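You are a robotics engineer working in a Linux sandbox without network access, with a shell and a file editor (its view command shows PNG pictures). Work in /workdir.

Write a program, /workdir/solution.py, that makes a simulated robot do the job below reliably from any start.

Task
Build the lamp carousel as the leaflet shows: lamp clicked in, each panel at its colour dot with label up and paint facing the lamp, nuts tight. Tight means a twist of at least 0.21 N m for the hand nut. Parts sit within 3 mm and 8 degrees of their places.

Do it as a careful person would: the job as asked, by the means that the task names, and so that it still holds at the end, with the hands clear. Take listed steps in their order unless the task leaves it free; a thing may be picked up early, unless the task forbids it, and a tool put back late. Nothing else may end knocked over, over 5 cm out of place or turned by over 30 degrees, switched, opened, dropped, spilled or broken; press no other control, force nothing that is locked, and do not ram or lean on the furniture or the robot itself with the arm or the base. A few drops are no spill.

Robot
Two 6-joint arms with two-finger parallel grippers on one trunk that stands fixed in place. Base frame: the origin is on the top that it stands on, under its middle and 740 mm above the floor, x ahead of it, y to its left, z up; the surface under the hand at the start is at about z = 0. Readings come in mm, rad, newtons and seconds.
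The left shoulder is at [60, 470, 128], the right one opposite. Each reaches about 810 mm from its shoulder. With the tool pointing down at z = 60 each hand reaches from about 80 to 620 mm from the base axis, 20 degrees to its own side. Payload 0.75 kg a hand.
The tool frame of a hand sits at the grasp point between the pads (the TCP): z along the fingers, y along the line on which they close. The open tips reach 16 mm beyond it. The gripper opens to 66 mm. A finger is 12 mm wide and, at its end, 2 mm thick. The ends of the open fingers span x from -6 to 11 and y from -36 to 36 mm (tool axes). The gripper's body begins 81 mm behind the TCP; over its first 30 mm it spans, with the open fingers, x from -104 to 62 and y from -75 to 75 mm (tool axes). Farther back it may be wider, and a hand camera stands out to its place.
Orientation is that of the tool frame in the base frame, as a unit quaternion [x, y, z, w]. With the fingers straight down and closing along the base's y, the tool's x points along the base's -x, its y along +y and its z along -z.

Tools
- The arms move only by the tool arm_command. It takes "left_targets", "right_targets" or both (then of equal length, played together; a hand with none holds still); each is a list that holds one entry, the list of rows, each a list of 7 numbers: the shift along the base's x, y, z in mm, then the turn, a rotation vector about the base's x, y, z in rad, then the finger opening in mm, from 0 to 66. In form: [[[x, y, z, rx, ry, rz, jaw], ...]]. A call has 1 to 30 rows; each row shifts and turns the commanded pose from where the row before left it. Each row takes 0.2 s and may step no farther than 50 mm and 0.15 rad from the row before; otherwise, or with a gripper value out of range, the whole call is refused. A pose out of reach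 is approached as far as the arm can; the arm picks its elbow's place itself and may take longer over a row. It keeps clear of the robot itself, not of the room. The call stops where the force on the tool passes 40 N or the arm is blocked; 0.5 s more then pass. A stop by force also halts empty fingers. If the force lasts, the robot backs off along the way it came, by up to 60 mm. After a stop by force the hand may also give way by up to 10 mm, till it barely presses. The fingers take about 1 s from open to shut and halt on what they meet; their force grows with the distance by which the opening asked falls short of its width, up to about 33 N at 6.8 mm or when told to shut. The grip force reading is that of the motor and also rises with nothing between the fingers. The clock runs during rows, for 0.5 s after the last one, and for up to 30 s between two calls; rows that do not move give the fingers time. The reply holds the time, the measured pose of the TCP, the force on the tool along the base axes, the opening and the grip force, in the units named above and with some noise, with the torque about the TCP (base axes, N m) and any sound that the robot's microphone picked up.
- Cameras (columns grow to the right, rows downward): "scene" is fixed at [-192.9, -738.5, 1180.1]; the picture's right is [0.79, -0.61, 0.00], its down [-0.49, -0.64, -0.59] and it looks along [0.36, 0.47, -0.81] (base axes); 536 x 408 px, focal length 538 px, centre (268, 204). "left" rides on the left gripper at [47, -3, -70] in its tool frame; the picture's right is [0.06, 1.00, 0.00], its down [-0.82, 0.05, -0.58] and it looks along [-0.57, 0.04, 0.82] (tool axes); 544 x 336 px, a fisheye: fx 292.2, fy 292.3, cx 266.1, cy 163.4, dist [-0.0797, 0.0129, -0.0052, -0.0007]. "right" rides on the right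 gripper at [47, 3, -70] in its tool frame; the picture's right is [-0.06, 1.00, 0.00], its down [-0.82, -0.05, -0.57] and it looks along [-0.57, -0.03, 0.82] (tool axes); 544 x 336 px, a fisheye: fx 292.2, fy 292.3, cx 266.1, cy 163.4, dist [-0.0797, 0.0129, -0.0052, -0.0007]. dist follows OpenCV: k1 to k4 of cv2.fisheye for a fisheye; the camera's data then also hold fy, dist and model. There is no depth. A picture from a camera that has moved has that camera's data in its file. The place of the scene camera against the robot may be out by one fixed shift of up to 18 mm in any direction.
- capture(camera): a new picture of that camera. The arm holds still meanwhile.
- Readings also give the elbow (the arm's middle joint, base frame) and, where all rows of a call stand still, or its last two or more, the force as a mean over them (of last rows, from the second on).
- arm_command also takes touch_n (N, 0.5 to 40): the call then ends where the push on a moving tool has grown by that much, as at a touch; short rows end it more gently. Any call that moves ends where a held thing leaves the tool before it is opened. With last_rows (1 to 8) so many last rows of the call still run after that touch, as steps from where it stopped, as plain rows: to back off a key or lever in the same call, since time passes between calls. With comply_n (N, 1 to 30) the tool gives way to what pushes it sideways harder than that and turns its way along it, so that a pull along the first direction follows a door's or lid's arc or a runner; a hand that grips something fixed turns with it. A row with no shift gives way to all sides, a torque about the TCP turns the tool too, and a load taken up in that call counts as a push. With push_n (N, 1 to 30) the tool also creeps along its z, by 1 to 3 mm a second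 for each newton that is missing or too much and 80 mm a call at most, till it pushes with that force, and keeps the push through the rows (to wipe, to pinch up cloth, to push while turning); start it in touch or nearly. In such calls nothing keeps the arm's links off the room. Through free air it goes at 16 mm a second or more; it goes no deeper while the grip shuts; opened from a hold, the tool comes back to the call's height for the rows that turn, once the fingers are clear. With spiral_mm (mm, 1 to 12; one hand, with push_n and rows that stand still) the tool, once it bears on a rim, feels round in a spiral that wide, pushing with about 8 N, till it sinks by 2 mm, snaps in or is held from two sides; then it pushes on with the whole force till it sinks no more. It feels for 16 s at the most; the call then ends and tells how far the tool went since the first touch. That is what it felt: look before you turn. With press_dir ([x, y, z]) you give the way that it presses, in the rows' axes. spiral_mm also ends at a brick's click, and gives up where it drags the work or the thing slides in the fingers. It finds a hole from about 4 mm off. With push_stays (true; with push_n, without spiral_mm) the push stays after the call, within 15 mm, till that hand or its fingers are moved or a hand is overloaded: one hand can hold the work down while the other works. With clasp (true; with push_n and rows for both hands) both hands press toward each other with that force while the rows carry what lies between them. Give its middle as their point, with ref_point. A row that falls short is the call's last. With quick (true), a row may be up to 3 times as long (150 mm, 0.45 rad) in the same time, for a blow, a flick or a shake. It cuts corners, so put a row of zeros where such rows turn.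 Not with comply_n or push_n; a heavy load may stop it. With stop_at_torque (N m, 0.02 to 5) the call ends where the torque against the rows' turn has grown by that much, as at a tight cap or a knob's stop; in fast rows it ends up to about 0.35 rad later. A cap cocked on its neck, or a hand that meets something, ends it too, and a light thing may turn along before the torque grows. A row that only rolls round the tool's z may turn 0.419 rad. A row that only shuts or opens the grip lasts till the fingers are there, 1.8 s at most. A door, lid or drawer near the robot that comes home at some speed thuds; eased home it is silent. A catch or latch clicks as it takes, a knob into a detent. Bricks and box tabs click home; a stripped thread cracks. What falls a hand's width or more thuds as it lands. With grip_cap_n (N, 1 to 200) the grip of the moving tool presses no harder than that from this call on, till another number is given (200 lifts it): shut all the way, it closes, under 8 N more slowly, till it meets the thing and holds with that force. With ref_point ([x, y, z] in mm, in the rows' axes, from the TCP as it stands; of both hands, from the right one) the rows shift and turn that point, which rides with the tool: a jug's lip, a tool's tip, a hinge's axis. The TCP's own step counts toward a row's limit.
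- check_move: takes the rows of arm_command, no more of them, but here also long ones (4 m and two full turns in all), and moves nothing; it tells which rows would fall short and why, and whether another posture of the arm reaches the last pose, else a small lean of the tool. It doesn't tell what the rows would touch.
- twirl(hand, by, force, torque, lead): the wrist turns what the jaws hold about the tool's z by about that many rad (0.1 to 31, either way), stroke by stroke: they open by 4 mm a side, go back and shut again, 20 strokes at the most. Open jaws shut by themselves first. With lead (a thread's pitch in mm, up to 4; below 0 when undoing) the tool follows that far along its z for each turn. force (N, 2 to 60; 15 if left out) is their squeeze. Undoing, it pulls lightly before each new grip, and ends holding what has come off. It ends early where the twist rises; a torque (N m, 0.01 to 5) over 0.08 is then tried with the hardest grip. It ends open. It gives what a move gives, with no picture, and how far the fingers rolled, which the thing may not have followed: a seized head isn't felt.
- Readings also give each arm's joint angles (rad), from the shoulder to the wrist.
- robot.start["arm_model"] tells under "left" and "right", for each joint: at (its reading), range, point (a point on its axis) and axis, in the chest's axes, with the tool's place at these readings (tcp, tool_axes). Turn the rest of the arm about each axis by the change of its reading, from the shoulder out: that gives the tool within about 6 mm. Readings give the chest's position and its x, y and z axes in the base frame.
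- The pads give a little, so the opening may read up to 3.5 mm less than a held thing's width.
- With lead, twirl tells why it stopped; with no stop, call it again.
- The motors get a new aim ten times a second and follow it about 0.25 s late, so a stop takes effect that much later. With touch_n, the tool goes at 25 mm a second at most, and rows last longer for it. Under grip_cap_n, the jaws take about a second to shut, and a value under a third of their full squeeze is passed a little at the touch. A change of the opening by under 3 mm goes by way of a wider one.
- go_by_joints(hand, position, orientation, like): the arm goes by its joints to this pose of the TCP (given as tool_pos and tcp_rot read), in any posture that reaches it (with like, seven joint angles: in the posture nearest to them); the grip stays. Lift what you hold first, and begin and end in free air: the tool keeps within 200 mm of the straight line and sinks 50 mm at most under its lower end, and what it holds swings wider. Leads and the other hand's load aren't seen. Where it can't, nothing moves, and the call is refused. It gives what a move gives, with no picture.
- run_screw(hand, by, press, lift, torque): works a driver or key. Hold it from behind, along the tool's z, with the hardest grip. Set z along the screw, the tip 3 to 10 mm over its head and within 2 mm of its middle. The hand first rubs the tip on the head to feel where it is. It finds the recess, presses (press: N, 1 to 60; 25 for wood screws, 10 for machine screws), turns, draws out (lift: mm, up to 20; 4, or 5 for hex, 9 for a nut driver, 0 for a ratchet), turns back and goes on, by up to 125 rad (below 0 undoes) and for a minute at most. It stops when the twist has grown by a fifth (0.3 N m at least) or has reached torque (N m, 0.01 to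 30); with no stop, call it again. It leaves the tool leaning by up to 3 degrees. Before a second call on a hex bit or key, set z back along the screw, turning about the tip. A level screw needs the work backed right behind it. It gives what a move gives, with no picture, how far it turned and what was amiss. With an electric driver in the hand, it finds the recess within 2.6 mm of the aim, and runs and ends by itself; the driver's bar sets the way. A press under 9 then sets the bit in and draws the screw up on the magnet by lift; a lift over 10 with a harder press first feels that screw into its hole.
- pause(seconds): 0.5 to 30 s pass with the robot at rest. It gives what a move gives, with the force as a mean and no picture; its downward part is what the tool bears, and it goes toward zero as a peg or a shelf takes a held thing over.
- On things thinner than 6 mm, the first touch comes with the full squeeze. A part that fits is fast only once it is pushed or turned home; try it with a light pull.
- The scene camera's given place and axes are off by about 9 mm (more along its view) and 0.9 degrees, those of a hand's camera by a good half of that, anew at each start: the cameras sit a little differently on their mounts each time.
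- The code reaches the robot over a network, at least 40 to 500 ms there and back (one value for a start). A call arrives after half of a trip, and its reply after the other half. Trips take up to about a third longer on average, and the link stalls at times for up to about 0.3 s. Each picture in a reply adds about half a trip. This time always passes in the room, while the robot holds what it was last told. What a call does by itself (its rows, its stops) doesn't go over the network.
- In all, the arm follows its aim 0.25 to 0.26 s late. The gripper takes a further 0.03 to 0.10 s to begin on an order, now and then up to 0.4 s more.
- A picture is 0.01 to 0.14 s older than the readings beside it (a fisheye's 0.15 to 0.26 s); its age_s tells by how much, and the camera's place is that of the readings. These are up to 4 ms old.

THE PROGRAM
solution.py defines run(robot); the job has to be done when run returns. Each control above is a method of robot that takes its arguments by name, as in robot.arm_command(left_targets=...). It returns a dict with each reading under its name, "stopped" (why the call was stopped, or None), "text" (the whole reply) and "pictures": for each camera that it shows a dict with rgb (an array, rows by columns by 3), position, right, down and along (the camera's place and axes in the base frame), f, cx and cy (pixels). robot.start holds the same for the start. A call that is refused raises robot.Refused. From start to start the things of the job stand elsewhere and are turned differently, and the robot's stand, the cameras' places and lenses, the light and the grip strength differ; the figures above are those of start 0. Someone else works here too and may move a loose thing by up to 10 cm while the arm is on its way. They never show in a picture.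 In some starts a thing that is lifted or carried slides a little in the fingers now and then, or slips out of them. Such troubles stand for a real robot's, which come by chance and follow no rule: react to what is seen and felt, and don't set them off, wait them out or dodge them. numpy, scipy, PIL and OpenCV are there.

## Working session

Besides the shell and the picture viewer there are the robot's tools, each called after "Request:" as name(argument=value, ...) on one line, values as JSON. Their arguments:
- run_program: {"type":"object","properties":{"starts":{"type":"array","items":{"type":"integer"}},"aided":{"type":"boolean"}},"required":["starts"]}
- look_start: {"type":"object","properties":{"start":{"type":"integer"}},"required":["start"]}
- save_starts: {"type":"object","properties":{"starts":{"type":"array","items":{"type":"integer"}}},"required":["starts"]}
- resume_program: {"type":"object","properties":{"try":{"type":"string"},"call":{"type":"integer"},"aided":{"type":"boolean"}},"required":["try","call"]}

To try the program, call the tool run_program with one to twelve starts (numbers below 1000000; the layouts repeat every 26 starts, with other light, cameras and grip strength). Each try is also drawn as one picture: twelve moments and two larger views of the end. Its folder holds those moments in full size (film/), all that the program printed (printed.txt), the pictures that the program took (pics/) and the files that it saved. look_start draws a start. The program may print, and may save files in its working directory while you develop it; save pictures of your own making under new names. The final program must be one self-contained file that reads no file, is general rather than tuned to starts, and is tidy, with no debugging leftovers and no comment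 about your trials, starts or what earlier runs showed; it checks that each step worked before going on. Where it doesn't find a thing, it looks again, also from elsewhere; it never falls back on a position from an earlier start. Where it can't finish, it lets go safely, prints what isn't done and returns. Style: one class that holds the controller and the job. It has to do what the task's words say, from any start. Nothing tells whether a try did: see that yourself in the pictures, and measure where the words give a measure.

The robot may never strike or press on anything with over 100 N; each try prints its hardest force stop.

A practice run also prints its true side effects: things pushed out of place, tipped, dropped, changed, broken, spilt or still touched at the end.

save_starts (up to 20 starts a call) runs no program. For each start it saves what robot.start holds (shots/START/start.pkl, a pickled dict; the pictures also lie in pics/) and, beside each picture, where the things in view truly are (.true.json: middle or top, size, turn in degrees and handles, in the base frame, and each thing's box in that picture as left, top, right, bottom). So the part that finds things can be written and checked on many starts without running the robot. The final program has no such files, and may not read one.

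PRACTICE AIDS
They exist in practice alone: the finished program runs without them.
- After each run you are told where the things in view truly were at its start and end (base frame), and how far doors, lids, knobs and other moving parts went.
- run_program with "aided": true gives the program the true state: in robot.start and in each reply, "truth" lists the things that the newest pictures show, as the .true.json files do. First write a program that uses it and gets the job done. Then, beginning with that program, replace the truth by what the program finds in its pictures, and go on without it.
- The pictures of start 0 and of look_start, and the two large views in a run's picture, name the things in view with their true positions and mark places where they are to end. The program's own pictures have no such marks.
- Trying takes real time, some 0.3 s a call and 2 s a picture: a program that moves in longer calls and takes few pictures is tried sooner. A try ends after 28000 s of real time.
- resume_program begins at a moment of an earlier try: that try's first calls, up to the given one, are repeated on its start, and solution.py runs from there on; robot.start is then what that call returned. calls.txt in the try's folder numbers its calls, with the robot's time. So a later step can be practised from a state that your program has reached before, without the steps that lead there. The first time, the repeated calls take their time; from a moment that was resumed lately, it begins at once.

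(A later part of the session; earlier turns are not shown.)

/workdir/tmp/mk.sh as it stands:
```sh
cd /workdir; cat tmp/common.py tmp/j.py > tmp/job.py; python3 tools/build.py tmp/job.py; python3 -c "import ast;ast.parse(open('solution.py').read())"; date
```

```bash
cd /workdir && tail -c +29001 src/e_hands.py; cat src/f_survey.py
```

```text
    # ------------------------------------------------------------ finding things

    def review(self, shots):
        """Goes through earlier pictures, with the arms believed to stand as they stood then."""
        now = Record(joints=[arm.joints for arm in self.arms.values()])
        for shot in [*shots, now]:
            for arm, joints in zip(self.arms.values(), shot.joints):
                self.set_joints(arm, joints)
            if shot is not now:
                yield shot

    def camera_of(self, shot):
        return chain(shot.arm.name, shot.joints[shot.arm is self.right], shot.arm.errors)[-1] @ shot.arm.camera.local

    def family(self, thing):
        """A thing and all that rides with it."""
        return [thing] + [rider for each in self.things if each.parent is thing for rider in self.family(each)]

    def tints_at(self, shots, points, grow=1.0):
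        """The mean tint at each point over the pictures that show it; grey where none does."""
        total, count, solids = np.zeros((len(points), 3)), 1e-6, self.solids(self.arms.values(), cameras=True)
        for shot in shots:
            camera = self.camera_of(shot)
            pixels = project(shot.lens, apply(inverse(camera), points))
            seen = (in_view(shot, pixels) & ~hidden(camera[:3, 3], points, solids, grow))[:, None]
            total += seen * (tints_of(sample(shot.rgb, pixels[None])[0]).T - (0, *GREY))
            count += seen
        return total / count + (0, *GREY)

    def scan(self, shots, marks, turns, middle, reach, solids=()):
        """Tries a thing in these turns all over a patch of table, outside the solids. Returns the best score and pose."""
        groups = [(tint, np.round(apply(turns, points) / CELL).astype(int)) for tint, points in marks]
        pad, (rows, columns) = max(abs(cells[..., :2]).max() for _, cells in groups), 2 * (np.array(reach) // CELL).astype(int) + 1
        grid = np.r_[middle[:2], 0] + CELL * np.dstack([*np.indices((rows + 2 * pad, columns + 2 * pad))
                                                        - np.reshape((rows // 2 + pad, columns // 2 + pad), (2, 1, 1)),
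                                                        np.zeros((rows + 2 * pad, columns + 2 * pad))])
        planes = {tint: [likeness(tints_of(shot.rgb), tint) for shot in shots] for tint, _ in marks}

        @lru_cache(maxsize=None)
        def layer(tint, level):
            total = np.zeros(grid.shape[:2], np.complex64)
            for shot, plane in zip(shots, planes[tint]):
                camera, points = self.camera_of(shot), grid + level * CELL * Z
                pixels, coarse = project(shot.lens, apply(inverse(camera), points)), points[2::4, 2::4]
                clear = ~hidden(camera[:3, 3], coarse.reshape(-1, 3), solids, 3).reshape(coarse.shape[:2])
                total += in_view(shot, pixels) * cv2.resize(clear.astype(np.float32), grid.shape[1::-1]) * (sample(plane, pixels) + 1j)
            return total

        places = grid[pad:pad + rows, pad:pad + columns]
        free, best = clearance(places[:, :, None] + 13 * Z, 0, solids) > 12, (-1, None)
        bare = np.float32(clearance(grid[:, :, None] + 3 * Z, 0, solids, 3) > 0)
        for k, turn in enumerate(turns):
            score = free * (sum(bare[pad + x:pad + x + rows, pad + y:pad + y + columns] for x, y, _ in groups[0][1][k]) / len(marks[0][1])) ** 3
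            for tint, cells in groups:
                total = sum(layer(tint, z)[pad + x:pad + x + rows, pad + y:pad + y + columns] for x, y, z in cells[k])
                score *= (total.real / (total.imag + 0.15 * len(cells[k]))) ** (1 / len(groups))
            if score.max() > best[0]:
                best = score.max(), pose(place=places.reshape(-1, 3)[score.argmax()]) @ turn
        return best

    def spot(self, shots, kind, middle=TABLE[0], reach=TABLE[1], skip=(), ruled_out=()):
        """Where a thing of this kind stands clear of all others, or None."""
        marks, angles = MARKS[kind]
        turns = shift(0, 0, 14 * (kind == "ring")) @ spin(2, np.arange(*angles) * DEG)
        taken = [*ROBOT_SOLIDS, *ruled_out, *self.solids((*skip, *self.arms.values()), cameras=True)]
        score, frame = self.scan(shots, marks, turns, middle, reach, taken)
        self.note("spot", kind, round(score, 2), frame[:3, 3].round(), round(heading(frame[:3, 0]) / DEG))
        return frame if score > 0.42 else None

    def turned_to_dots(self, shot, frame):
        """The base's pose, from one that is right but for sixths of a turn; None if the dots don't tell."""
        dots = apply(frame, np.array([apply(slot, DOT) for slot in SLOTS.values()]))
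        tints = self.tints_at([shot], (dots[:, None] + circles((0.1, 4), [0], 6)).reshape(-1, 3), -9).reshape(6, -1, 3)
        colours, hues = (tints[..., 1:] - GREY).mean(1), np.array(list(HUES.values())) * DEG
        fits = np.array([np.exp(-(wrapped(heading(colours) - np.roll(hues, k)) / 0.45) ** 2) @ np.minimum(length(colours) / 0.15, 1)
                         for k in range(6)])
        self.note("dots", fits.round(1))
        return frame @ spin(2, fits.argmax() * 60 * DEG) if fits.max() > np.sort(fits)[-2] + 1.3 else None

    def find_base(self, shots):
        """Finds the base in each picture on its own, which also shows how the arms truly stand."""
        found = False
        for shot in self.review(shots):
            frame = self.spot([shot], "base", *((self.base.local[:3, 3], (90, 90)) if found else TABLE), self.things)
            frame = None if frame is None else self.turned_to_dots(shot, frame)
            if frame is not None:
                if not found:
                    self.base = self.base or self.add("base", frame, np.zeros(6))
                    self.assume(self.base, None, frame, (60, 60, 0.02, 1e-4, 1e-4, 0.2))
                self.constrain(self.base, shot.arm.camera, to_twist(inverse(self.base.local) @ frame), np.eye(6)[[0, 1, 5]], (5, 5, 0.05))
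                found = self.see(shot, self.base, 0.55) or found
        return found

    def confirm(self, shots, thing):
        """Takes in what the pictures show of a thing. Returns how many bear it out: 0 if too many don't, None if none could."""
        verdicts = [self.see(shot, thing, 0.6 if thing.kind == "nut" else 0.5) for shot in self.review(shots)]
        self.note("confirm", thing.name, "".join({True: "Y", False: "n", None: "."}[each] for each in verdicts))
        ayes, noes = verdicts.count(True), verdicts.count(False)
        return ayes * (ayes > noes / 2) if ayes + noes else None

    def make_sure(self, shots, thing):
        """Tells whether a thing is where it is believed to be. Where few pictures show it, free hands take new ones."""
        count = self.confirm(shots, thing)
        if count in (None, 1, 2) and not (self.left.held or self.right.held):
            shots += self.views_of(thing, apply(self.frame(thing), MIDDLE.get(thing.kind, 10) * Z), 2, 300, 400)
            count = self.confirm(shots[-2:], thing)
        return bool(count)

    def find(self, shots, kind, known=None):
        """Looks for a thing that stands on the table, a new one unless one is given. Tells whether it was found."""
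        thing = known or self.add(kind, shift(0, 0, -500), np.zeros(6))
        before, ruled_out = (thing.parent, thing.local), []
        for _ in range(3):
            frame = self.spot(shots, kind, *TABLE, self.family(thing) + [self.stand] * (kind == "ring"), ruled_out)
            if frame is None:
                break
            if known and kind == "panel rack":
                frame = frame @ spin(2, np.pi * (frame[:3, 0] @ before[1][:3, 0] < 0))
            self.assume(thing, None, frame, (4, 4, 0.02, 1e-4, 1e-4, {"nut": 0.25, "panel rack": 0.05, "lamp rack": 0.04}.get(kind, 1e-4)))
            if kind not in EDGES or self.make_sure(shots, thing):
                if kind == "ring":
                    self.find_holes(shots, thing)
                    self.find_stand(shots, thing)
                thing.seat = seat_on(None, thing.local, 0)
                return True
            ruled_out += placed(frame, [drum(8, 0, 20)])
        self.assume(thing, *before, (2, 2, 0.02, 1e-4, 1e-4, 0.02))
        if not known:
            self.things.remove(thing)
        return False

    def find_holes(self, shots, ring):
        """Turns the ring to where its holes show."""
        angles, dents = np.arange(0, 360, 1.5) * DEG, 0
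        for shot in shots:
            tints = self.tints_at([shot], apply(self.frame(ring), ROD_CIRCLE * spin(2, angles)[:, :3, 0] + 6 * Z), -2)
            before, after = np.roll(tints, 4, 0), np.roll(tints, -4, 0)
            dent = np.minimum(length(tints - before), length(tints - after)) - length(before - after)
            dents += (np.clip(dent, 0, 0.4) * (np.minimum(before, after)[:, 1] > 0.7)).reshape(3, -1).sum(0)
        dents = dents + 0.7 * (np.roll(dents, 1) + np.roll(dents, -1))
        self.note("holes", dents.argmax() * 1.5, np.sort(dents)[[-1, -3, -6, -10]])
        self.turn_over(ring, spin(2, angles[dents.argmax()] - 30 * DEG))
        self.loosen(ring, spread(1, 1, 0, 0, 0, 0.02))
        self.confirm(shots, ring)

    def find_stand(self, shots, ring):
        frame = self.spot(shots, "ring stand", ring.local[:3, 3], (4, 4), self.things)
        if frame is not None:
            self.stand = self.stand or self.add("ring stand", frame, np.zeros(6))
            self.stand.local = frame

    def overlook(self, views):
        """Pictures of the table from the free hands, high above it."""
        shots = []
        for arm in self.arms.values():
            self.park(arm)
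        for arm in self.arms.values():
            for x, y, yaw, lean in views:
                if arm.held is None and self.visit(arm, shift(x, arm.side * y, 330) @ pointing(-arm.side * yaw * DEG, lean * DEG)):
                    shots.append(self.snap(arm))
            self.park(arm)
        return shots

    def survey(self):
        """Finds the base and everything that stands round it, looking from more places for what doesn't show."""
        for arm in self.arms.values():
            self.prepare(arm, self.robot.start["pictures"][arm.name])
        shots, rounds = self.overlook(OVERLOOKS[0]), list(OVERLOOKS[1:])

        def seek(*kinds):
            for kind in kinds:
                while not (self.find_base(shots) if kind == "base" else self.find(shots, kind)):
                    if not rounds:
                        raise LookupError(f"didn't find the {kind}")
                    shots.extend(self.overlook(rounds.pop(0)))

        seek("base", "leaflet", "ring", "lamp rack")
        self.add_rider("lamp", seat_on(*self.named("lamp rack"), RACK_PEGS[0], 14), (0.5, 0.5, 0.1, 0.015, 0.015, 1e-4))
        for peg in RACK_PEGS[1:]:
            self.add_rider("spacer", seat_on(*self.named("lamp rack"), peg, 30), (0.5, 0.5, 0.1, 0.01, 0.01, 1e-4))
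        seek("panel rack")
        panels = [self.add_rider("panel", seat_on(*self.named("panel rack"), slot, 16), (0.7, 0.8, 0.1, 0.01, 0.03, 0.015)) for slot in RACK_SLOTS]
        seek("wide tube", "narrow tube", "lid", "nut", "nut", "nut")
        self.walls = ROOM_WALLS
        self.tell_apart(shots, panels)

    def named(self, name):
        return [thing for thing in self.things if thing.name == name]

    def add_rider(self, kind, seat, sigma):
        self.add(kind, seat.local, sigma, seat.parent).seat = seat
        return self.things[-1]

    def tell_apart(self, shots, panels):
        """Finds each panel's painted side and its colour, looking from other sides until all six are told apart."""
        rack, sides, paints = panels[0].parent, spin(2, np.array([0, np.pi])), np.zeros((12, 2))
        for _ in range(6):
            faces = np.vstack([self.frame(panel) @ sides for panel in panels])
            points = apply(faces, lattice([-1.5], (-12, 0, 12), (60, 72, 84)))
            boards = [board for panel in panels for board in placed(self.frame(panel), SOLIDS["panel"])]

            def frontal(eye):
                return -(unit(eye - points[:, 4]) * faces[:, :3, 0]).sum(1)

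            def liking(eye):
                return wanted @ (np.clip(frontal(eye), 0, 0.5) * (~hidden(eye, np.vstack(points), boards)).reshape(12, -1).mean(1))

            for shot in shots:
                colours = self.tints_at([shot], np.vstack(points), -0.5)[:, 1:].reshape(12, -1, 2) - GREY
                colours = colours[range(12), np.argsort(length(colours))[:, -3]]
                better = (frontal(self.camera_of(shot)[:3, 3]) > 0.22) & (length(colours) > length(paints))
                paints[better] = colours[better]
            vivid = length(paints).reshape(6, 2)
            misses = abs(wrapped(heading(paints.reshape(6, 2, 2)[range(6), vivid.argmax(1)])[:, None] - np.array(list(HUES.values())) * DEG))
            names = linear_sum_assignment(misses ** 2)[1]
            told = (vivid.max(1) > np.maximum(0.38, 1.5 * vivid.min(1))) & (misses[range(6), names] < 28 * DEG)
            self.note("paints", vivid.T.round(2).tolist(), names, (misses[range(6), names] / DEG).round())
            if told.all():
                for panel, side, name in zip(panels, sides[vivid.argmax(1)], names):
                    panel.name, panel.local, panel.seat.local = list(HUES)[name] + " panel", panel.local @ side, panel.seat.local @ side
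                return
            wanted = np.repeat(~told, 2) * np.where(length(paints) < 0.01, 1, 0.4) * np.tile(self.rng.uniform(0.5, 1, 2), 6)
            shots = [self.look_at(apply(rack.local, 70 * Z), 220, 330, liking)]
            self.confirm(shots, rack)
        raise RuntimeError("couldn't tell the panels apart")

    def look_at(self, point, near, far, liking):
        """A picture of a point by a free hand, from where the camera's place is liked best."""
        views = [(liking((tool @ arm.camera.local)[:3, 3]), arm, tool) for arm in self.arms.values() if arm.held is None
                 for tool in self.viewpoints(arm, point, self.solids((arm,)), near, far)]
        for _, arm, tool in sorted(views, key=lambda view: -view[0])[:5]:
            if self.visit(arm, tool):
                return self.snap(arm)
        raise RuntimeError("found no place to look from")
```

```bash
cd /workdir && cat src/g_fallen.py
```

```text
    # ------------------------------------------------------------ finding a part that has fallen

    def traces(self, shot, thing):
        """For each pixel: whether it shows the part's tint or paint, the grain there, and how far the view is free."""
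        camera, tints, own = self.camera_of(shot), tints_of(shot.rgb), TINT_OF[thing.kind]
        rows, columns = np.indices(shot.free.shape)[:, 1::3, 1::3]
        points = apply(camera, pixel_rays(shot.lens, np.c_[columns.ravel(), rows.ravel()]))

        def depth(tints_that_count):
            skip = [each for each in self.things if TINT_OF[each.kind] not in tints_that_count]
            holders = copies(self.base.local @ list(SLOTS.values()), HOLDER) * ("black" in tints_that_count)
            found = sight(camera[:3, 3], points, ROBOT_SOLIDS + holders + self.solids((thing, shot.arm, *skip), cameras=True), 2)
            return cv2.resize(np.minimum(found, 1e4).reshape(rows.shape), shot.free.shape[::-1], interpolation=cv2.INTER_NEAREST)

        explained = np.dstack([depth((own, "motley")), depth(("red", "amber", "blue", "motley"))]) < 1e4
        likeness_of_both = np.dstack([likeness(tints, own), paint_likeness(tints, thing.name)])
        grain = sum(gradient(plane, 1.0) ** 2 for plane in cv2.split(shot.rgb))
        grain = cv2.GaussianBlur(np.dstack([grain.real, grain.imag]) / (abs(grain) + 1)[..., None], (0, 0), 1.5)
        signs = np.dstack([np.minimum(2 * likeness_of_both - 1, np.where(explained, 0.05, 1)), grain])
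        return np.dstack([signs * shot.free[..., None], depth(TINT_OF.values())]).astype(np.float32)

    def likely_poses(self, shots, thing, place):
        """The few poses near a place in which a part best explains what the pictures show and nothing else accounts for."""
        views, flat = [(shot.lens, self.camera_of(shot), self.traces(shot, thing)) for shot in shots], thing.kind == "panel"
        others, middle = ROBOT_SOLIDS + self.solids((thing, self.left, self.right), cameras=True), shift(0, 0, MIDDLE[thing.kind])
        skin, normals, halo = surface_points(placed(inverse(middle), SOLIDS[thing.kind]), self.rng)
        probes, cuts = np.vstack([skin, halo, PANEL_BORDER if flat else skin[::2]]), np.cumsum([len(skin), len(halo)])
        painted, mirror = flat & (normals[:, 0] < -0.5) & (skin[:, 2] < 40), flat & (normals[:, 0] > 0.5)

        def signs(points):
            for lens, camera, maps in views:
                local = apply(inverse(camera), points).astype(np.float32)
                pixels = project(lens, local)
                found = sample(maps, pixels)
                yield camera[:3, 3], pixels, found[..., :4] * (length(local) < found[..., 4] + 6)[..., None]

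        def score(frames):
            points, outward, total = apply(frames, probes), normals @ np.swapaxes(frames[:, :3, :3], 1, 2), 0
            for eye, pixels, found in signs(points):
                way, (on, around, border) = unit(eye - frames[:, :3, 3]), np.split(found, cuts, 1)
                front = np.maximum(outward @ way[:, :, None], 0)[..., 0]
                # The back of a panel is a mirror, and only pale where it shows the ceiling.
                trust = np.where(mirror, np.clip(0.15 + 2 * front * outward[..., 2] - way[:, 2:], 0.05, 0.5), 1)
                spill = np.maximum(around[..., :1 + flat].max(2), 0).mean(1, keepdims=True)
                total += 4 * (front * (np.where(painted, 1.5 * on[..., 1], on[..., 0]) * trust - 0.6 * spill)).mean(1)
                if flat:
                    along = unit(np.roll(pixels[:, cuts[1]:], -1, 1) - pixels[:, cuts[1]:]) @ (1, -1j)
                    total -= 2 * (border[..., 2:] @ (1, 1j) * along ** 2).real.mean(1)
            afloat, far = abs(clearance(points[:, cuts[1]:], 0, others, 12) - 2), length(frames[:, :2, 3] - place[:2])
            return total / len(views) - 0.04 * np.maximum(afloat - 3, 0) - 0.003 * np.clip(far - 90, 0, 100)

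        spots = place * (1, 1, 0) + self.rng.uniform(-1, 1, (300, 300, 3)) ** (1, 1, 2) * (240, 240, 140)
        promise = np.maximum(1 + sum(found[..., 0] + flat * (found[..., 1] + (found[..., 1] != 0)) for _, _, found in signs(spots)), 0.05)
        promise = (promise ** 2 * np.exp(-(length((spots - place)[..., :2]) / 150) ** 2)).ravel()
        turns = Rotation.random(4000, self.rng).as_matrix()
        turns[::2] = (spin(2, self.rng.uniform(-np.pi, np.pi, 2000)) @ spin(1, self.rng.integers(4, size=2000) * np.pi / 2))[:, :3, :3]
        frames = pose(turns, self.rng.choice(spots.reshape(-1, 3), 4000, p=promise / promise.sum())) @ pose(place=-0.8 * self.rng.choice(skin, 4000))
        frames[:, 2, 3] -= np.minimum(apply(frames, skin)[..., 2].min(1), 0)
        return [frame @ inverse(middle) for frame in climb(score, frames, skin, self.rng)]

    def views_of(self, thing, point, count, near, far):
        """Pictures of a point from different sides."""
        shots, ways, solids = [], [], self.solids([thing] + [arm for arm in self.arms.values() if arm.held is None], cameras=True)

        def liking(eye):
            way = unit(eye - point)
            return min([0.7, *(length(way - other) for other in ways)]) + 0.8 * way[2] - hidden(eye, point[None], solids)[0]

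        for _ in range(count):
            shots.append(self.look_at(point, near, far, liking))
            ways.append(unit(self.camera_of(shots[-1])[:3, 3] - point))
            for each in self.things:
                if each.kind in ("base", "panel rack", "lamp rack"):
                    self.see(shots[-1], each)
        return shots

    def best_fit(self, shots, thing, start):
        """Lays a part's edges on some pictures without changing what is believed. Returns the share that fits, and the pose."""
        believed = self.things + [self.left.camera, self.right.camera]
        before = self.cov.copy(), thing.parent, [each.local for each in believed], [arm.errors.copy() for arm in self.arms.values()]
        self.assume(thing, None, start, np.zeros(6))
        self.loosen(thing, tumbled(thing.kind, 4, 0.05))
        self.confirm(shots, thing)
        matches = [found for shot in self.review(shots) if (found := self.match(shot, thing))]
        frame, share = thing.local, sum(found.fits.sum() for found in matches) / (20 + sum(len(found.fits) + 5 for found in matches))
        self.cov, thing.parent = before[:2]
        for each, local in zip(believed, before[2]):
            each.local = local
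        for arm, errors in zip(self.arms.values(), before[3]):
            arm.errors = errors
        self.note("fit", round(share, 2), apply(frame, MIDDLE[thing.kind] * Z).round(), round(tilt(frame) / DEG), "gap", self.gaps_under(thing, frame).round(1))
        return share, frame

    def ranked_fits(self, shots, thing, starts):
        """The poses that a part's edges lead to from these, the best first. It can't be where a like part is."""
        middle, fits = MIDDLE[thing.kind] * Z, [self.best_fit(shots, thing, start) for start in starts]
        others = [apply(self.frame(each), middle) for each in self.things if each.kind == thing.kind and each is not thing]
        return [frame for share, frame in sorted(fits, key=lambda fit: -fit[0])
                if share > 0.45 and all(length(apply(frame, middle) - other) > 12 for other in others)]

    def hunt(self, shots, thing, place):
        """Looks round a place for a part that may lie in any way. Tells whether it was found."""
        shots[:0] = self.views_of(thing, place * (1, 1, 0) + 30 * Z, 4, 280, 380)
        parent, local, middle = thing.parent, thing.local, MIDDLE[thing.kind] * Z
        for frame in self.ranked_fits(shots, thing, [self.frame(thing), *self.likely_poses(shots, thing, place)]):
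            self.assume(thing, None, frame, np.zeros(6))
            self.loosen(thing, tumbled(thing.kind, 3, 0.04))
            if not self.confirm(shots, thing):
                continue
            close = self.views_of(thing, apply(thing.local, middle), 3, *np.add((150, 230), 70 * (thing.kind == "ring")))
            if thing.kind in SQUAT:
                starts = [thing.local, *pose(place=apply(thing.local, middle)) @ ATTITUDES @ pose(place=-middle)]
                self.assume(thing, None, [*self.ranked_fits(close, thing, starts), thing.local][0], np.zeros(6))
            self.loosen(thing, tumbled(thing.kind, 2, 0.03))
            if not self.confirm(close, thing):
                continue
            ends = np.outer((0, 2), middle)
            if parent and (length(apply(thing.local, ends) - apply(self.frame(parent) @ local, ends)) < (3, 7)).all():
                self.attach(thing, parent)
            else:
                self.accept_fallen(close, thing)
            return True
        self.assume(thing, parent, local, (1, 1, 1, 0.01, 0.01, 0.01))
        return False

    def accept_fallen(self, shots, thing):
        """Settles which way round a fallen part lies, that it doesn't reach into the table, and how far it has to be lifted."""
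        self.tell_ends(shots, thing)
        self.loosen(thing, tumbled(thing.kind, 1, 0.01))
        self.confirm(shots, thing)
        if thing.kind == "ring":
            self.find_holes(shots, thing)
        skin, up = surface_points(SOLIDS[thing.kind], self.rng, 600)[0], thing.local[2, :3]
        lowest = skin[(skin @ up).argmin()]
        height, slopes = apply(thing.local, lowest)[2], np.r_[up, np.cross(lowest, up)]
        if height < 3:
            self.constrain(thing, None, slopes * (0.5 - height) / (slopes @ slopes), slopes, 0.7)
        gaps = self.gaps_under(thing, shift(0, 0, np.arange(30, 150, 10)) @ thing.local)
        thing.seat = seat_on(None, thing.local, 30 + 10 * np.argmax(gaps > 4), slack=8)
        self.note("FALLEN", thing.name, apply(thing.local, MIDDLE[thing.kind] * Z).round(1), "z axis", thing.local[:3, 2], "x axis", thing.local[:3, 0], "low", round(height, 1), "gate", thing.seat.gates)
        self.real(thing)

    def gaps_under(self, thing, frames):
        """How far a part at these poses would be from the table and the other things."""
        points = surface_points(SOLIDS[thing.kind], self.rng, 300)[0]
        return clearance(apply(frames, points), 0.6, self.solids((thing, self.left, self.right)))

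    def turn_over(self, thing, flip):
        slopes, thing.local = adjoint(inverse(flip)), thing.local @ flip
        self.cov[thing.index] = slopes @ self.cov[thing.index]
        self.cov[:, thing.index] = self.cov[:, thing.index] @ slopes.T

    def tell_face(self, shots, panel):
        """Turns a panel so that its paint is where the pictures show it. Tells whether they do."""
        flips, scores = flips_about(MIDDLE["panel"]), []
        for frame in self.frame(panel) @ np.vstack([flips, flips @ spin(2, np.pi)]):
            facing_it = [shot for shot in shots if unit(apply(inverse(frame), self.camera_of(shot)[:3, 3]) - 60 * Z)[0] < -0.25]
            tints = self.tints_at(facing_it, apply(frame, lattice([-1.5], (-16, -8, 8, 16), (9, 35, 85, 111))), -0.5)
            rows = paint_likeness(tints.T, panel.name).reshape(4, 4).mean(0)
            scores.append(min(rows[0], rows[1:3].max()) - rows[3])
        self.note("face", panel.name, np.array(scores))
        self.turn_over(panel, flips[np.argmax(scores) % 2] @ spin(2, np.argmax(scores) // 2 * np.pi))
        return max(scores) > 0.4

    def tell_ends(self, shots, thing, margin=0.0):
        """Turns a part end for end if its outline, or how it rests, fits better so by the margin. Tells whether that could be seen."""
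        if thing.kind == "panel" and not self.tell_face(shots, thing):
            return False
        flips = flips_about(PAINT_TOP / 2 if thing.kind == "panel" else MIDDLE[thing.kind])
        frames, scores = self.frame(thing) @ flips, np.array([margin, 0])
        for k in range(2):
            matches = [found for shot in self.review(shots) if (found := self.match(shot, thing, tumbled(thing.kind, 1, 0.01)))]
            scores[k] += sum((found.fits - 0.5).sum() for found in matches) / 100
            if thing.kind == "panel":
                tints = self.tints_at(shots, apply(frames[k], lattice([-1.5], range(-20, 21, 5), (104, 110, 116))), -0.5)
                scores[k] += np.mean((likeness(tints.T, "pale") - 0.5 * likeness(tints.T, "mat")) * (tints[:, 0] != 0))
            self.turn_over(thing, flips[1])
        self.note("ends by edges", scores, "gaps", self.gaps_under(thing, frames))
        if thing.kind in SQUAT:
            scores -= 0.04 * abs(self.gaps_under(thing, frames))
        self.turn_over(thing, flips[np.argmax(frames[:, 2, 2] if thing.kind in EITHER_WAY_UP else scores)])
        return True

    # ------------------------------------------------------------ setting a fallen part right

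    def rescue(self, thing, seat):
        """The best grip of any kind on a part as it lies. It should leave the top free for a hand that reaches the seat."""
        moves, solids = [], self.solids((thing, self.left, self.right))
        for arm, hold in product(self.arms.values(), any_holds(thing.kind)):
            tools = self.frame(thing) @ hold.grips
            lever = apply(hold.grips, PINCH)[:, 2] - MIDDLE[thing.kind]
            merit = self.merit(arm, tools @ shift(0, 0, -thing.seat.slack), thing.seat.gates[0], min(hold.opening, hold.width + 12), solids)
            merit *= tools[:, 2, 2] ** 2 * np.exp(-(lever / 60) ** 2) * np.where(lever > 10, 0.4, 1)
            merit *= 1 if self.seat_merit(self.other(arm), thing, seat).max() > 0 else 0.4
            moves.append(Record(merit=merit.max(), arm=arm, hold=hold, grip=hold.grips[merit.argmax()], seat=None))
        return max(moves, key=lambda move: move.merit)

    def check_paint(self, arm):
        """Holds up a panel that had fallen, and has the other hand look where its paint and its label are."""
        thing = arm.held
        for back in (X, X, -X, -X):
            self.hold_up(arm, 300, back, (0.3, arm.side, -0.3))
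            self.check_load(arm, self.snap(arm))
            middle, face = apply(self.frame(thing), 60 * Z), self.frame(thing)[:3, :3] @ -back
            shot = self.look_at(middle, 220, 330, lambda eye: unit(eye - middle) @ face + self.rng.uniform(0, 0.1))
            self.see(shot, thing, 0.5, tumbled("panel", 4, 0.05))
            if self.tell_ends([shot], thing, 0.5):
                self.move.grip, self.move.seat = inverse(thing.local), None
                return
        raise RuntimeError(f"the paint of the {thing.name} doesn't show")

    def hand_over(self, giver, seats):
        """Has the other hand take a part by a grip that serves one of the seats, or else by one that frees its top."""
        thing, taker, usual = giver.held, self.other(giver), HOLDS[giver.held.kind]
        if thing.kind in EITHER_WAY_UP and thing.kind != "ring" and apply(inverse(thing.local), PINCH)[2] > MIDDLE[thing.kind]:
            self.turn_over(thing, flips_about(MIDDLE[thing.kind])[1])
        worth = np.max([self.seat_merit(taker, thing, seat).max(0) * (0.4 if k else 1) for k, seat in enumerate(seats)], 0)
        offers = [(usual, turn @ grip, value) for turn in usual.turns for grip, value in zip(usual.grips, worth) if value > 0]
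        offers += [(hold, grip, 1e-3 if hold.width == usual.width else 3e-4) for hold in any_holds(thing.kind)
                   for grip in hold.grips if apply(grip, PINCH)[2] < MIDDLE[thing.kind] + 5]
        holds, options, worth = (np.array(column) for column in zip(*offers))
        gaps = hand_gaps(thing.local @ options, usual.opening, hand_solids(giver.opening) + finger_solids(giver.opening))
        worth *= np.clip((gaps - 3) / 12, 0, 1) * self.rng.uniform(0.7, 1, len(worth))
        best = np.argsort(-worth)[:min(60, np.count_nonzero(worth))]
        if not len(best):
            raise RuntimeError(f"the other hand has no room to take the {thing.name}")
        holds, options, worth = holds[best], options[best], worth[best]

        def liking(tools):
            """The taking hand's camera sees best with the table behind the part."""
            return worth * (1.1 - (tools @ taker.camera.local)[..., 2, 2]) ** 2

        x, y, z, yaw, lean, roll = self.rng.uniform((220, -70, 260, 0.3, 0, -3), (400, 70, 380, 2.6, 1.6, 3), (600, 6)).T
        stands = shift(x, y, z) @ pointing(-giver.side * yaw, lean) @ spin(2, roll)
        solids = self.solids((thing, self.left, self.right))
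        ease = self.merit(giver, stands, 0, giver.opening, solids)
        stands, ease = stands[np.argsort(-ease)[:150]], -np.sort(-ease)[:150]
        tools = (stands @ thing.local)[:, None] @ options
        promise = ease * (self.merit(taker, tools, 0, usual.opening, []) * liking(tools)).max(1)
        self.park(taker)
        for stand in stands[np.argsort(-promise)[:4]]:
            if self.travel(giver, stand, optional=True):
                self.check_load(giver, self.snap(giver))
                tools = self.frame(thing) @ options
                merit = self.merit(taker, tools, 0, usual.opening, self.solids((thing, taker))) * liking(tools)
                self.note("HANDOVER", np.sort(promise)[-1].round(3), merit.max().round(3), "usual" if holds[merit.argmax()] is usual else "free", "giver", stand[:3, 2], "taker", tools[merit.argmax(), :3, 2])
                if merit.max() > 0:
                    move = Record(arm=taker, hold=holds[merit.argmax()], grip=options[merit.argmax()], seat=None)
                    self.approach(thing, move)
                    self.shut_on(taker, thing, move.hold.force)
                    self.set_jaw(giver, giver.hold.opening)
                    giver.held, self.move = None, move
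                    self.grasped(taker, thing)
                    self.slide(giver, -HOVER * self.frame(giver)[:3, 2], PINCH)
                    self.check_load(taker, self.snap(taker))
                    self.park(giver)
                    return
        raise RuntimeError(f"the hands can't pass the {thing.name}")

    def lay_down(self, arm):
        """Lowers whatever a hand holds, in any grip, until it is on a free spot of the table, and lets go."""
        thing, yaws = arm.held, np.arange(8) * np.pi / 4
        depth = max(16, apply(thing.local, surface_points(SOLIDS[thing.kind], self.rng, 300)[0])[:, 2].max())
        tools = np.vstack([spot.local @ shift(0, 0, depth + 30) @ pointing(yaws, 0) for spot in self.free_spots(thing)])
        merit = self.merit(arm, tools, 0, 66, self.solids((thing, arm))) * self.gaps_under(thing, shift(0, 0, -10) @ tools @ thing.local).clip(0)
        self.travel(arm, tools[merit.argmax()])
        self.slide(arm, -30 * Z, PINCH, 6, False)
        self.set_jaw(arm, arm.hold.opening)
        self.lose(arm)
        self.slide(arm, 35 * Z, PINCH)

    def lose(self, arm):
        """A part has left a hand. Until it is found, the best guess is that it is back where it came from."""
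        thing, arm.held = arm.held, None
        self.fell_at = apply(self.frame(thing), MIDDLE[thing.kind] * Z)
        self.assume(thing, thing.seat.parent, thing.seat.local, (1, 1, 1, 0.01, 0.01, 0.01))
```

```bash
cd /workdir && cat src/g_job.py; cat src/x_dev.py; cat tmp/common.py tmp/j_plain.py
```

```text
    # ------------------------------------------------------------ the job

    def free_spots(self, thing):
        """Seats on the bare table that both arms reach best."""
        spots = lattice(range(60, 480, 35), range(-210, 220, 35), [0])
        room = clearance(spots[:, None] + np.outer((60, 110), Z), 0, self.solids((thing, self.left, self.right)), 60)
        spots = spots[(room > 55) & (clearance(spots[:, None] + 45 * Z, 0, self.solids((thing, self.left, self.right)), 60) > 44.9)]
        reach = np.maximum(*(length(spots - shoulder) for shoulder in SHOULDER.values()))
        return [seat_on(None, pose(place=spot), 0) for spot in spots[np.argsort(reach)[:24:2]]]

    def click_in(self, arm):
        """Presses the lamp home. A click between two moves isn't heard, so without one the lamp is tried with a light pull."""
        for _ in range(3):
            for _ in range(4):
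                if not self.clicked:
                    self.push(arm, -3 * Z)
            if self.clicked or self.holds_fast(arm):
                return
            self.slide(arm, -6 * Z, PINCH, free=False)
        raise RuntimeError("the lamp didn't click")

    def fetch(self, thing, seat, stops):
        """Gets a part into a hand, by a grip with which it can go to its seat or to one of the stops."""
        if not any(arm.held is thing for arm in self.arms.values()):
            self.move = self.plan(thing, seat, stops)
            if self.move.merit < 0.01 and thing.seat.slack:
                self.move = max(self.move, self.rescue(thing, seat), key=lambda move: move.merit)
            self.note("===", thing.name, self.move.arm.name, "merit", round(self.move.merit, 3), "lean", round(np.arccos(-self.move.grip[2, 2] * 0.99999) / DEG), "final" if self.move.seat is seat else "relay" if self.move.seat else "rescue", apply(self.move.grip, PINCH))
            if self.move.merit <= 0:
                raise RuntimeError(f"no grip brings the {thing.name} to its place")
            self.park(self.other(self.move.arm))
            self.take(thing, self.move)
        if thing.kind == "panel" and thing.seat.slack:
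            self.check_paint(self.move.arm)
        for _ in range(4):
            self.move.seat = self.destination(self.move, [seat, *stops])
            if self.move.seat:
                return
            self.hand_over(self.move.arm, [seat, *stops])
        self.lay_down(self.move.arm)
        raise RuntimeError(f"no hand got a good hold of the {thing.name}")

    def carry(self, thing, seat, stops):
        """One move of a part, to its seat or to a stop on the way there."""
        self.fetch(thing, seat, stops)
        arm, self.clicked = self.move.arm, False
        local = self.put(arm, self.move.seat)
        if self.move.seat is seat and thing.kind == "nut":
            arm.held, thing.seat = None, seat
            self.assume(thing, self.base, shift(*local[:2, 3], THREAD_START - LEAD * thing.turned)
                        @ spin(2, heading(self.relative(thing, self.base)[:3, 0])), (0.3, 0.3, 0.3, 0.005, 0.005, 0.1))
            return
        if self.move.seat is seat and thing.kind == "lamp":
            self.click_in(arm)
        self.release(arm, self.move.seat, local)
        self.inspect(thing, local, arm)

    def inspect(self, thing, local, arm):
        """Checks that a part has stayed where a hand let go of it."""
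        lookers = [self.other(arm), arm, arm, self.other(arm)] if thing.parent else [arm, arm]
        for k, looker in enumerate(lookers):
            if k >= len(lookers) / 2:
                self.watch(looker, thing, self.base)
            shot = self.snap(looker)
            self.see(shot, self.base)
            if self.see(shot, thing, 0.52, spread(2, 2, 6, 0.03, 0.03, 0.03)):
                self.note("left", k, to_twist(inverse(local) @ thing.local) * np.repeat([1, 1 / DEG], 3))
                self.real(thing)
                if not thing.parent or (thing.local - local)[2, 3] < 4:
                    return
        thing.seat = seat_on(thing.parent, local, thing.seat.gates[0])
        raise RuntimeError(f"the {thing.name} hasn't stayed in place")

    def back_off(self, arm):
        """Opens a hand that carries nothing, and draws a hand out from between the parts."""
        arm.lag = np.zeros(6)
        if arm.held and not self.feels(arm):
            self.lose(arm)
        if arm.held is None and arm.jaw < 1:
            self.set_jaw(arm, arm.opening + 12)
        if self.room(arm, arm.joints, self.solids((self.left, self.right, arm.held))) < 15:
            self.slide(arm, 35 * (Z if arm.held else -self.frame(arm)[:3, 2]), PINCH, free=False)

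    def regroup(self, thing):
        """After a mishap: frees the hands, looks over the table and finds again whatever has moved."""
        for arm in self.arms.values():
            with suppress(RuntimeError):
                self.back_off(arm)
        shots = []
        missing = [each for each in self.things if each.kind in MARKS and each.kind in EDGES and each.parent is None and each is not thing]
        for views in OVERLOOKS:
            shots += self.overlook(views)
            missing = [each for each in missing if not self.find_again(shots, each)]
            if not any(each is self.base for each in missing) and self.recover(shots, thing):
                self.fell_at = None
                return
        raise LookupError(f"lost sight of the {'base' if any(each is self.base for each in missing) else thing.name}")

    def find_again(self, shots, thing):
        """Tells whether a thing on the table is where it was, or else has been found elsewhere."""
        count = self.confirm(shots, thing)
        if thing is not self.base:
            return count != 0 or not thing.seat.slack and self.find(shots, thing.kind, thing)
        if not count:
            self.loosen(thing, 9 * SHIFTED)
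        return count or self.confirm(shots, thing) or self.find_base(shots)

    def find_load(self, arm):
        """Has the other hand find a held part anew from several sides, unless it is small. Tells whether its pose is known."""
        thing, found = arm.held, [self.unseen < 4]
        self.centre(arm)
        if thing.kind not in SQUAT:
            self.hold_up(arm, 200 + 2 * MIDDLE[thing.kind], Z, Z)
            shots = self.views_of(thing, apply(self.frame(thing), MIDDLE[thing.kind] * Z), 3, 170, 280)
            for shot in self.review(shots):
                self.notice_slide(arm, shot)
                found.append(self.see(shot, thing, 0.6, self.play(arm, 8, 4, 0.3, 0.2)))
            if thing.kind == "ring" and any(found[1:]):
                self.find_holes(shots, thing)
        return any(found)

    def recover(self, shots, thing):
        """Makes sure of the part that is wanted, be it in a hand, where it stood, or wherever it has fallen."""
        for arm in self.arms.values():
            if arm.held is thing:
                if self.find_load(arm):
                    return True
                self.lay_down(arm)
        if self.fell_at is not None:
            return self.hunt(shots, thing, self.fell_at)
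        middle = apply(self.frame(thing), MIDDLE[thing.kind] * Z)
        if not thing.seat.slack:
            shots += self.views_of(thing, middle, 3, 250, 350)
            if self.confirm(shots[-3:], thing) or thing.kind in MARKS and thing.parent is None and self.find(shots, thing.kind, thing):
                return True
        return self.hunt(shots, thing, middle)

    def fit(self, thing, seat, stops=()):
        """Brings a part to its seat, going on from wherever a mishap leaves it."""
        trouble, moves, self.misfits = None, 0, []
        for _ in range(10):
            try:
                if trouble:
                    self.regroup(thing)
                trouble = None
                if thing.seat is not seat:
                    spots = self.free_spots(thing) if thing.kind in STANDS_ALONE else []
                    self.carry(thing, seat, [*stops, *spots] if moves < 2 else [])
                    moves += 1
                if thing.seat is seat:
                    if thing.kind == "panel":
                        self.stand_upright(thing)
                    if thing.kind == "nut":
                        self.screw_down(thing, self.move)
                    return
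            except RuntimeError as mishap:
                self.note("MISHAP", mishap)
                print(f"Trying again: {mishap}.")
                trouble, moves = mishap, 0
                self.misfits += [(arm.name, self.frame(arm)) for arm in self.arms.values() if self.fell_at is None]
        raise RuntimeError(f"gave up on the {thing.name}")

    def fit_alike(self, kind, seats, relay):
        """Brings like parts to their seats, the one that is hardest to reach first."""
        parts = self.named(kind)
        seats = sorted(seats, key=lambda seat: self.plan(parts[0], seat).merit)
        for k, seat in enumerate(seats):
            part = max(parts, key=lambda each: self.plan(each, seat, self.free_spots(each)[:4] * (not relay)).merit)
            parts = [each for each in parts if each is not part]
            self.fit(part, seat, seats[k + 1:] * relay)
            self.to_do.remove(kind)

    def build(self):
        """The steps of the leaflet, in its order."""
        self.survey()
        slots = {colour + " panel": seat_on(self.base, slot, HOLDER_TOP - PLATE) for colour, slot in SLOTS.items()}
        seats = {"lamp": seat_on(self.base, shift(0, 0, PLATE), SOCKET_TOP - PLATE),
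                 "narrow tube": seat_on(self.base, shift(0, 0, PLATE), 126, SOCKET_TOP - PLATE),
                 "wide tube": seat_on(self.base, shift(0, 0, PLATE), 126, HUB_TOP - PLATE),
                 "lid": seat_on(self.base, shift(0, 0, 123), 19), **slots}
        while self.to_do[0] in seats:
            name = self.to_do[0]
            self.fit(*self.named(name), seats[name], [slots[each] for each in self.to_do[1:] if each in slots and name in slots])
            self.to_do.remove(name)
        self.fit_alike("spacer", [seat_on(self.base, rod @ shift(0, 0, PLATE), ROD_TOP - PLATE, near=10) for rod in RODS], True)
        for name in slots:
            self.fit(*self.named(name), slots[name])
        self.fit(*self.named("ring"), seat_on(self.base, shift(0, 0, RING_TOP - 6), ROD_TOP - RING_TOP + 6))
        self.to_do.remove("ring")
        self.fit_alike("nut", [seat_on(self.base, rod @ shift(0, 0, ROD_TOP - 3), 3, lean=7 * DEG) for rod in RODS], False)

    def withdraw(self):
        """Puts back or lays down what a hand still holds, and takes both hands away from the work. Each has two tries."""
        for arm in 2 * [self.left, self.right]:
            with suppress(RuntimeError, self.robot.Refused):
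                if arm.held and self.feels(arm) and not arm.held.seat.slack:
                    self.release(arm, arm.held.seat, self.put(arm, arm.held.seat))
            with suppress(RuntimeError, self.robot.Refused):
                self.back_off(arm)
                if arm.held:
                    self.lay_down(arm)
                self.park(arm)

    def work(self):
        try:
            self.build()
            print("The carousel is built.")
        except (RuntimeError, LookupError, self.robot.Refused) as reason:
            self.note(__import__("traceback").format_exc())
            print(f"Stopped: {reason}. Not done: {', '.join(self.to_do)}.")
        self.withdraw()


def run(robot):
    Builder(robot).work()


# ================= dev harness
import pickle, time, os, traceback, copy
cv2.setNumThreads(1)
np.set_printoptions(precision=2, suppress=True, linewidth=220)


def tilt(frame):
    return np.arccos(np.clip(frame[2, 2], -1, 1))


class Tap:
    def __init__(s, robot):
        s.r = robot; s.start = robot.start; s.Refused = getattr(robot, 'Refused', KeyError); s.n = 0; s.log = []; s.truth = {}; s.events = []; s.t = 0; s.fr = []

    def __getattr__(s, name):
        if name.startswith('_'): raise AttributeError(name)
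        def call(**k):
            r = getattr(s.r, name)(**k); s.n += 1; s.t = r.get('time_s', s.t)
            if r.get('heard') or r.get('stopped'): s.events.append((s.n, r.get('heard'), r.get('stopped')))
            s.log.append((s.n, name, k, {a: b for a, b in r.items() if a != 'pictures'}))
            if 'truth' in r and name == 'capture': s.truth = r['truth']
            return r
        return call


def overlay(shot, marks, sc=2):
    im = cv2.resize(shot.lens['rgb'][:, :, ::-1], None, fx=sc, fy=sc, interpolation=cv2.INTER_CUBIC).copy()
    for name, uv, fits in marks:
        for p, f in zip(uv, fits):
            cv2.circle(im, tuple(np.round(((p + 0.5) * sc - 0.5) * 16).astype(int)), 14, (0, 255, 0) if f > .5 else (255, 0, 255), -1, cv2.LINE_AA, 4)
    return cv2.rotate(im, cv2.ROTATE_180)


class Dev(Builder):
    quiet = False; files = True

    def __init__(s, robot):
        s.out = open('dev.txt', 'a') if s.files else None; s.shot = None
        Builder.__init__(s, robot if isinstance(robot, Tap) else Tap(robot))

    def note(s, *a):
        while getattr(s.robot, 'events', None): s.note('EVENT', s.robot.events.pop(0))
        t = f'[{s.robot.n} {s.robot.t:.0f}s cpu{time.process_time():.0f}] ' + ' '.join(str(x) for x in a)
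        if s.out: s.out.write(t + '\n'); s.out.flush()
        elif not s.quiet: print(t)

    def state(s):
        return {k: v for k, v in s.__dict__.items() if k not in ('robot', 'out', 'shot')}

    def flush_shot(s):
        if s.shot is not None and s.files:
            os.makedirs('ov', exist_ok=True); cv2.imwrite(f'ov/{s.shot.n:04d}.jpg', overlay(s.shot, s.shot.marks), [1, 88])
        s.shot = None

    def prepare(s, arm, picture):
        s.flush_shot()
        if s.files:
            os.makedirs('st', exist_ok=True); pickle.dump((s.state(), arm.name, picture), open(f'st/{s.robot.n:04d}.pkl', 'wb'))
        shot = Builder.prepare(s, arm, picture); s.mark(shot); return shot

    def mark(s, shot):
        if not hasattr(shot, 'marks'): shot.marks = []; shot.n = s.robot.n; s.shot = shot

    def match(s, shot, thing, *a, **k):
        s.mark(shot); fr = s.relative(thing, shot.arm.camera); sg = np.sqrt(np.diag(s.doubt(thing, shot.arm.camera)))
        f = Builder.match(s, shot, thing, *a, **k)
        if f is not None:
            shot.marks.append((thing.name, project(shot.lens, apply(fr @ from_twist(f.twist), f.edges[:, :3])), f.fits))
            if thing.kind != 'hand' or f.share < 0.8:
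                s.note(f'  {shot.arm.name[0]} sees {thing.name} n{len(f.edges)} sh{f.share:.2f} sur{f.surprise:.1f}', f.twist[:3].round(1), (f.twist[3:] / DEG).round(1), 'sg', sg[:3].round(1), (sg[3:] / DEG).round(1))
        else: s.note(f'  {shot.arm.name[0]} no view of {thing.name}')
        return f

    def travel(s, arm, tool, *a, **k):
        r = Builder.travel(s, arm, tool, *a, **k)
        e = to_twist(inverse(tool) @ s.frame(arm))
        s.note('travel', arm.name[0], tool[:3, 3].round(), 'q', arm.joints, 'miss', e[:3].round(1), (e[3:] / DEG).round(1), '' if r else 'NO WAY'); return r

    def slide(s, arm, way, point=(0, 0, 0), *a, **k):
        p = apply(s.frame(arm), point); Builder.slide(s, arm, way, point, *a, **k)
        s.note('slide', arm.name[0], way.round(1), 'miss', (apply(s.frame(arm), point) - p - way).round(1))

    def learn_lag(s, arm, joints, aims, turned, free):
        s.robot.fr.append((s.robot.n, arm.name, joints, aims, arm.joints, free, arm.in_step, arm.held.kind if arm.held else None, arm.lag.copy()))
        Builder.learn_lag(s, arm, joints, aims, turned, free)

    def set_jaw(s, arm, *a, **k):
        Builder.set_jaw(s, arm, *a, **k); s.note('jaw', arm.name[0], arm.jaw, '->', arm.opening, s.reply[arm.name + '_gripper_force'])

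    def save(s, tag):
        pickle.dump((s.state(), s.robot.n), open(f'ck_{tag}.pkl', 'wb')); s.note('CHECKPOINT', tag)

    @classmethod
    def resume(c, robot, path):
        s = c.__new__(c); s.out = open('dev.txt', 'a'); s.shot = None; s.robot = Tap(robot)
        st, s.robot.n = pickle.load(open('/workdir/runs/' + path, 'rb')); s.__dict__.update(st); return s

    def real(s, thing):
        names = {'lamp': 'xenon lamp', 'narrow tube': 'narrow filter tube', 'wide tube': 'wide filter tube', 'lid': 'filter lid', 'spacer': 'spacer tube', 'ring': 'top ring', 'nut': 'hand nut', 'base': 'carousel base'}
        name = names.get(thing.kind) or thing.name.replace('panel', 'exposure panel')
        tr = s.robot.truth; tr = tr['things'] if isinstance(tr, dict) and tr else tr
        s.note('TRUE', thing.name, [(t['centre'], t['yaw'], t['tilt']) for t in tr if t['name'] == name], 'est', s.frame(thing)[:3, 3].round(1))

    def finish(s):
        s.flush_shot(); pickle.dump(s.robot.log, open('log.pkl', 'wb')); pickle.dump(s.robot.fr, open('fr.pkl', 'wb'))

    def from_truth(s, truth):
        tr = {}
        for t in (truth['things'] if isinstance(truth, dict) else truth): tr.setdefault(t['name'], []).append(t)
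        at = lambda t, a=0, z=0: shift(t['centre'][0], t['centre'][1], z) @ spin(2, (t['yaw'] + a) * DEG)
        flat = lambda d, a: (d, d, 0.02, 1e-4, 1e-4, a * DEG)
        s.base = s.add('base', at(tr['carousel base'][0], 90), flat(2, 1))
        P = np.array([tr[c + ' exposure panel'][0]['centre'] for c in ('yellow', 'blue', 'purple', 'orange') if c + ' exposure panel' in tr])
        t = tr['red exposure panel'][0]; s.panel_rack = s.add('panel rack', at(t, 90) @ shift(-38, 0, 0), flat(3, 1))
        s.panels = {c: s.add('panel', sl, (0.7, 0.8, 0.1, 0.01, 0.03, 0.015), s.panel_rack, c + ' panel') for c, sl in zip(('yellow', 'green', 'blue', 'purple', 'red', 'orange'), RACK_SLOTS)}
        s.lamp_rack = s.add('lamp rack', at(tr['xenon lamp'][0], 90) @ shift(0, -78, 0), flat(2, 1))
        s.lamp = s.add('lamp', RACK_PEGS[0], (0.5, 0.5, 0.1, 0.015, 0.015, 1e-4), s.lamp_rack)
        s.spacers = [s.add('spacer', p, (0.5, 0.5, 0.1, 0.01, 0.01, 1e-4), s.lamp_rack) for p in RACK_PEGS[1:]]
        s.narrow = s.add('narrow tube', at(tr['narrow filter tube'][0]), flat(2, 0.01))
        s.wide = s.add('wide tube', at(tr['wide filter tube'][0]), flat(2, 0.01))
        s.lid = s.add('lid', at(tr['filter lid'][0]), flat(2, 0.01))
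        s.ring = s.add('ring', at(tr['top ring'][0], 90, 14), flat(2, 1))
        s.nuts = [s.add('nut', at(t), flat(2, 0.01)) for t in tr.get('hand nut', [])]
        s.walls = ROOM_WALLS
        for t in s.things: t.seat = seat_on(t.parent, t.local, {'lamp': 14, 'spacer': 30, 'panel': 16}.get(t.kind, 0))

def layout_of(robot):
    import json, glob
    tr = robot.start['truth']; tr = tr['things'] if isinstance(tr, dict) else tr
    B = [t for t in tr if t['name'] == 'carousel base'][0]['centre'][:2]; R = [t for t in tr if t['name'] == 'top ring'][0]['centre'][:2]
    return int(np.argmin(length(np.array(LAYOUTS) - (B + R))))


def dev_run(robot, job, cls=None):
    b = (cls or Dev)(robot); pickle.dump(robot.start, open('start.pkl', 'wb'))
    try: job(b)
    except Exception as e:
        b.note(traceback.format_exc()); print('FAILED', repr(e))
    print('left to do', b.to_do, 'calls', b.robot.n, 'cpu', round(time.process_time()))
    b.finish()
LAYOUTS = [[191.0, -5.0, 323.0, 326.0], [290.0, -11.0, 465.0, 264.0], [249.0, -23.0, 416.0, 347.0], [270.0, -21.0, 427.0, 294.0], [284.0, -12.0, 486.0, 298.0], [267.0, -5.0, 436.0, 313.0], [237.0, 39.0, 415.0, 366.0], [210.0, -27.0, 404.0, 282.0], [261.0, -25.0, 485.0, 308.0], [254.0, -12.0, 448.0, 298.0], [285.0, 0.0, 435.0, 285.0], [215.0, 34.0, 418.0, 351.0], [285.0, 0.0, 505.0, 280.0], [284.0, 42.0, 425.0, 336.0], [287.0, -61.0, 439.0, 222.0], [346.0, -65.0, 496.0, 228.0], [322.0, -15.0, 469.0, 299.0], [304.0, -8.0, 478.0, 291.0], [281.0, -7.0, 477.0, 280.0], [268.0, -12.0, 438.0, 272.0], [322.0, -19.0, 494.0, 295.0], [285.0, 0.0, 451.0, 279.0], [263.0, -20.0, 467.0, 277.0], [249.0, -20.0, 447.0, 316.0], [285.0, -100.0, 470.0, 220.0], [308.0, 32.0, 428.0, 341.0]]
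def run(robot):
    dev_run(robot, lambda b: b.work())
```

```bash
cd /workdir && cp tmp/j_plain.py tmp/j.py && bash tmp/mk.sh && python3 tools/lint.py && df -h . | tail -1
```

```text
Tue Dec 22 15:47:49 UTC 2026
unused var finger_mask self
unused var learn_lag self
unused var joints_for self
unused var room self
undefined set()
2367 lines; >140: 25 >130: 67 >120: 148
/dev/vda        252G   39G   43G  48% /
```

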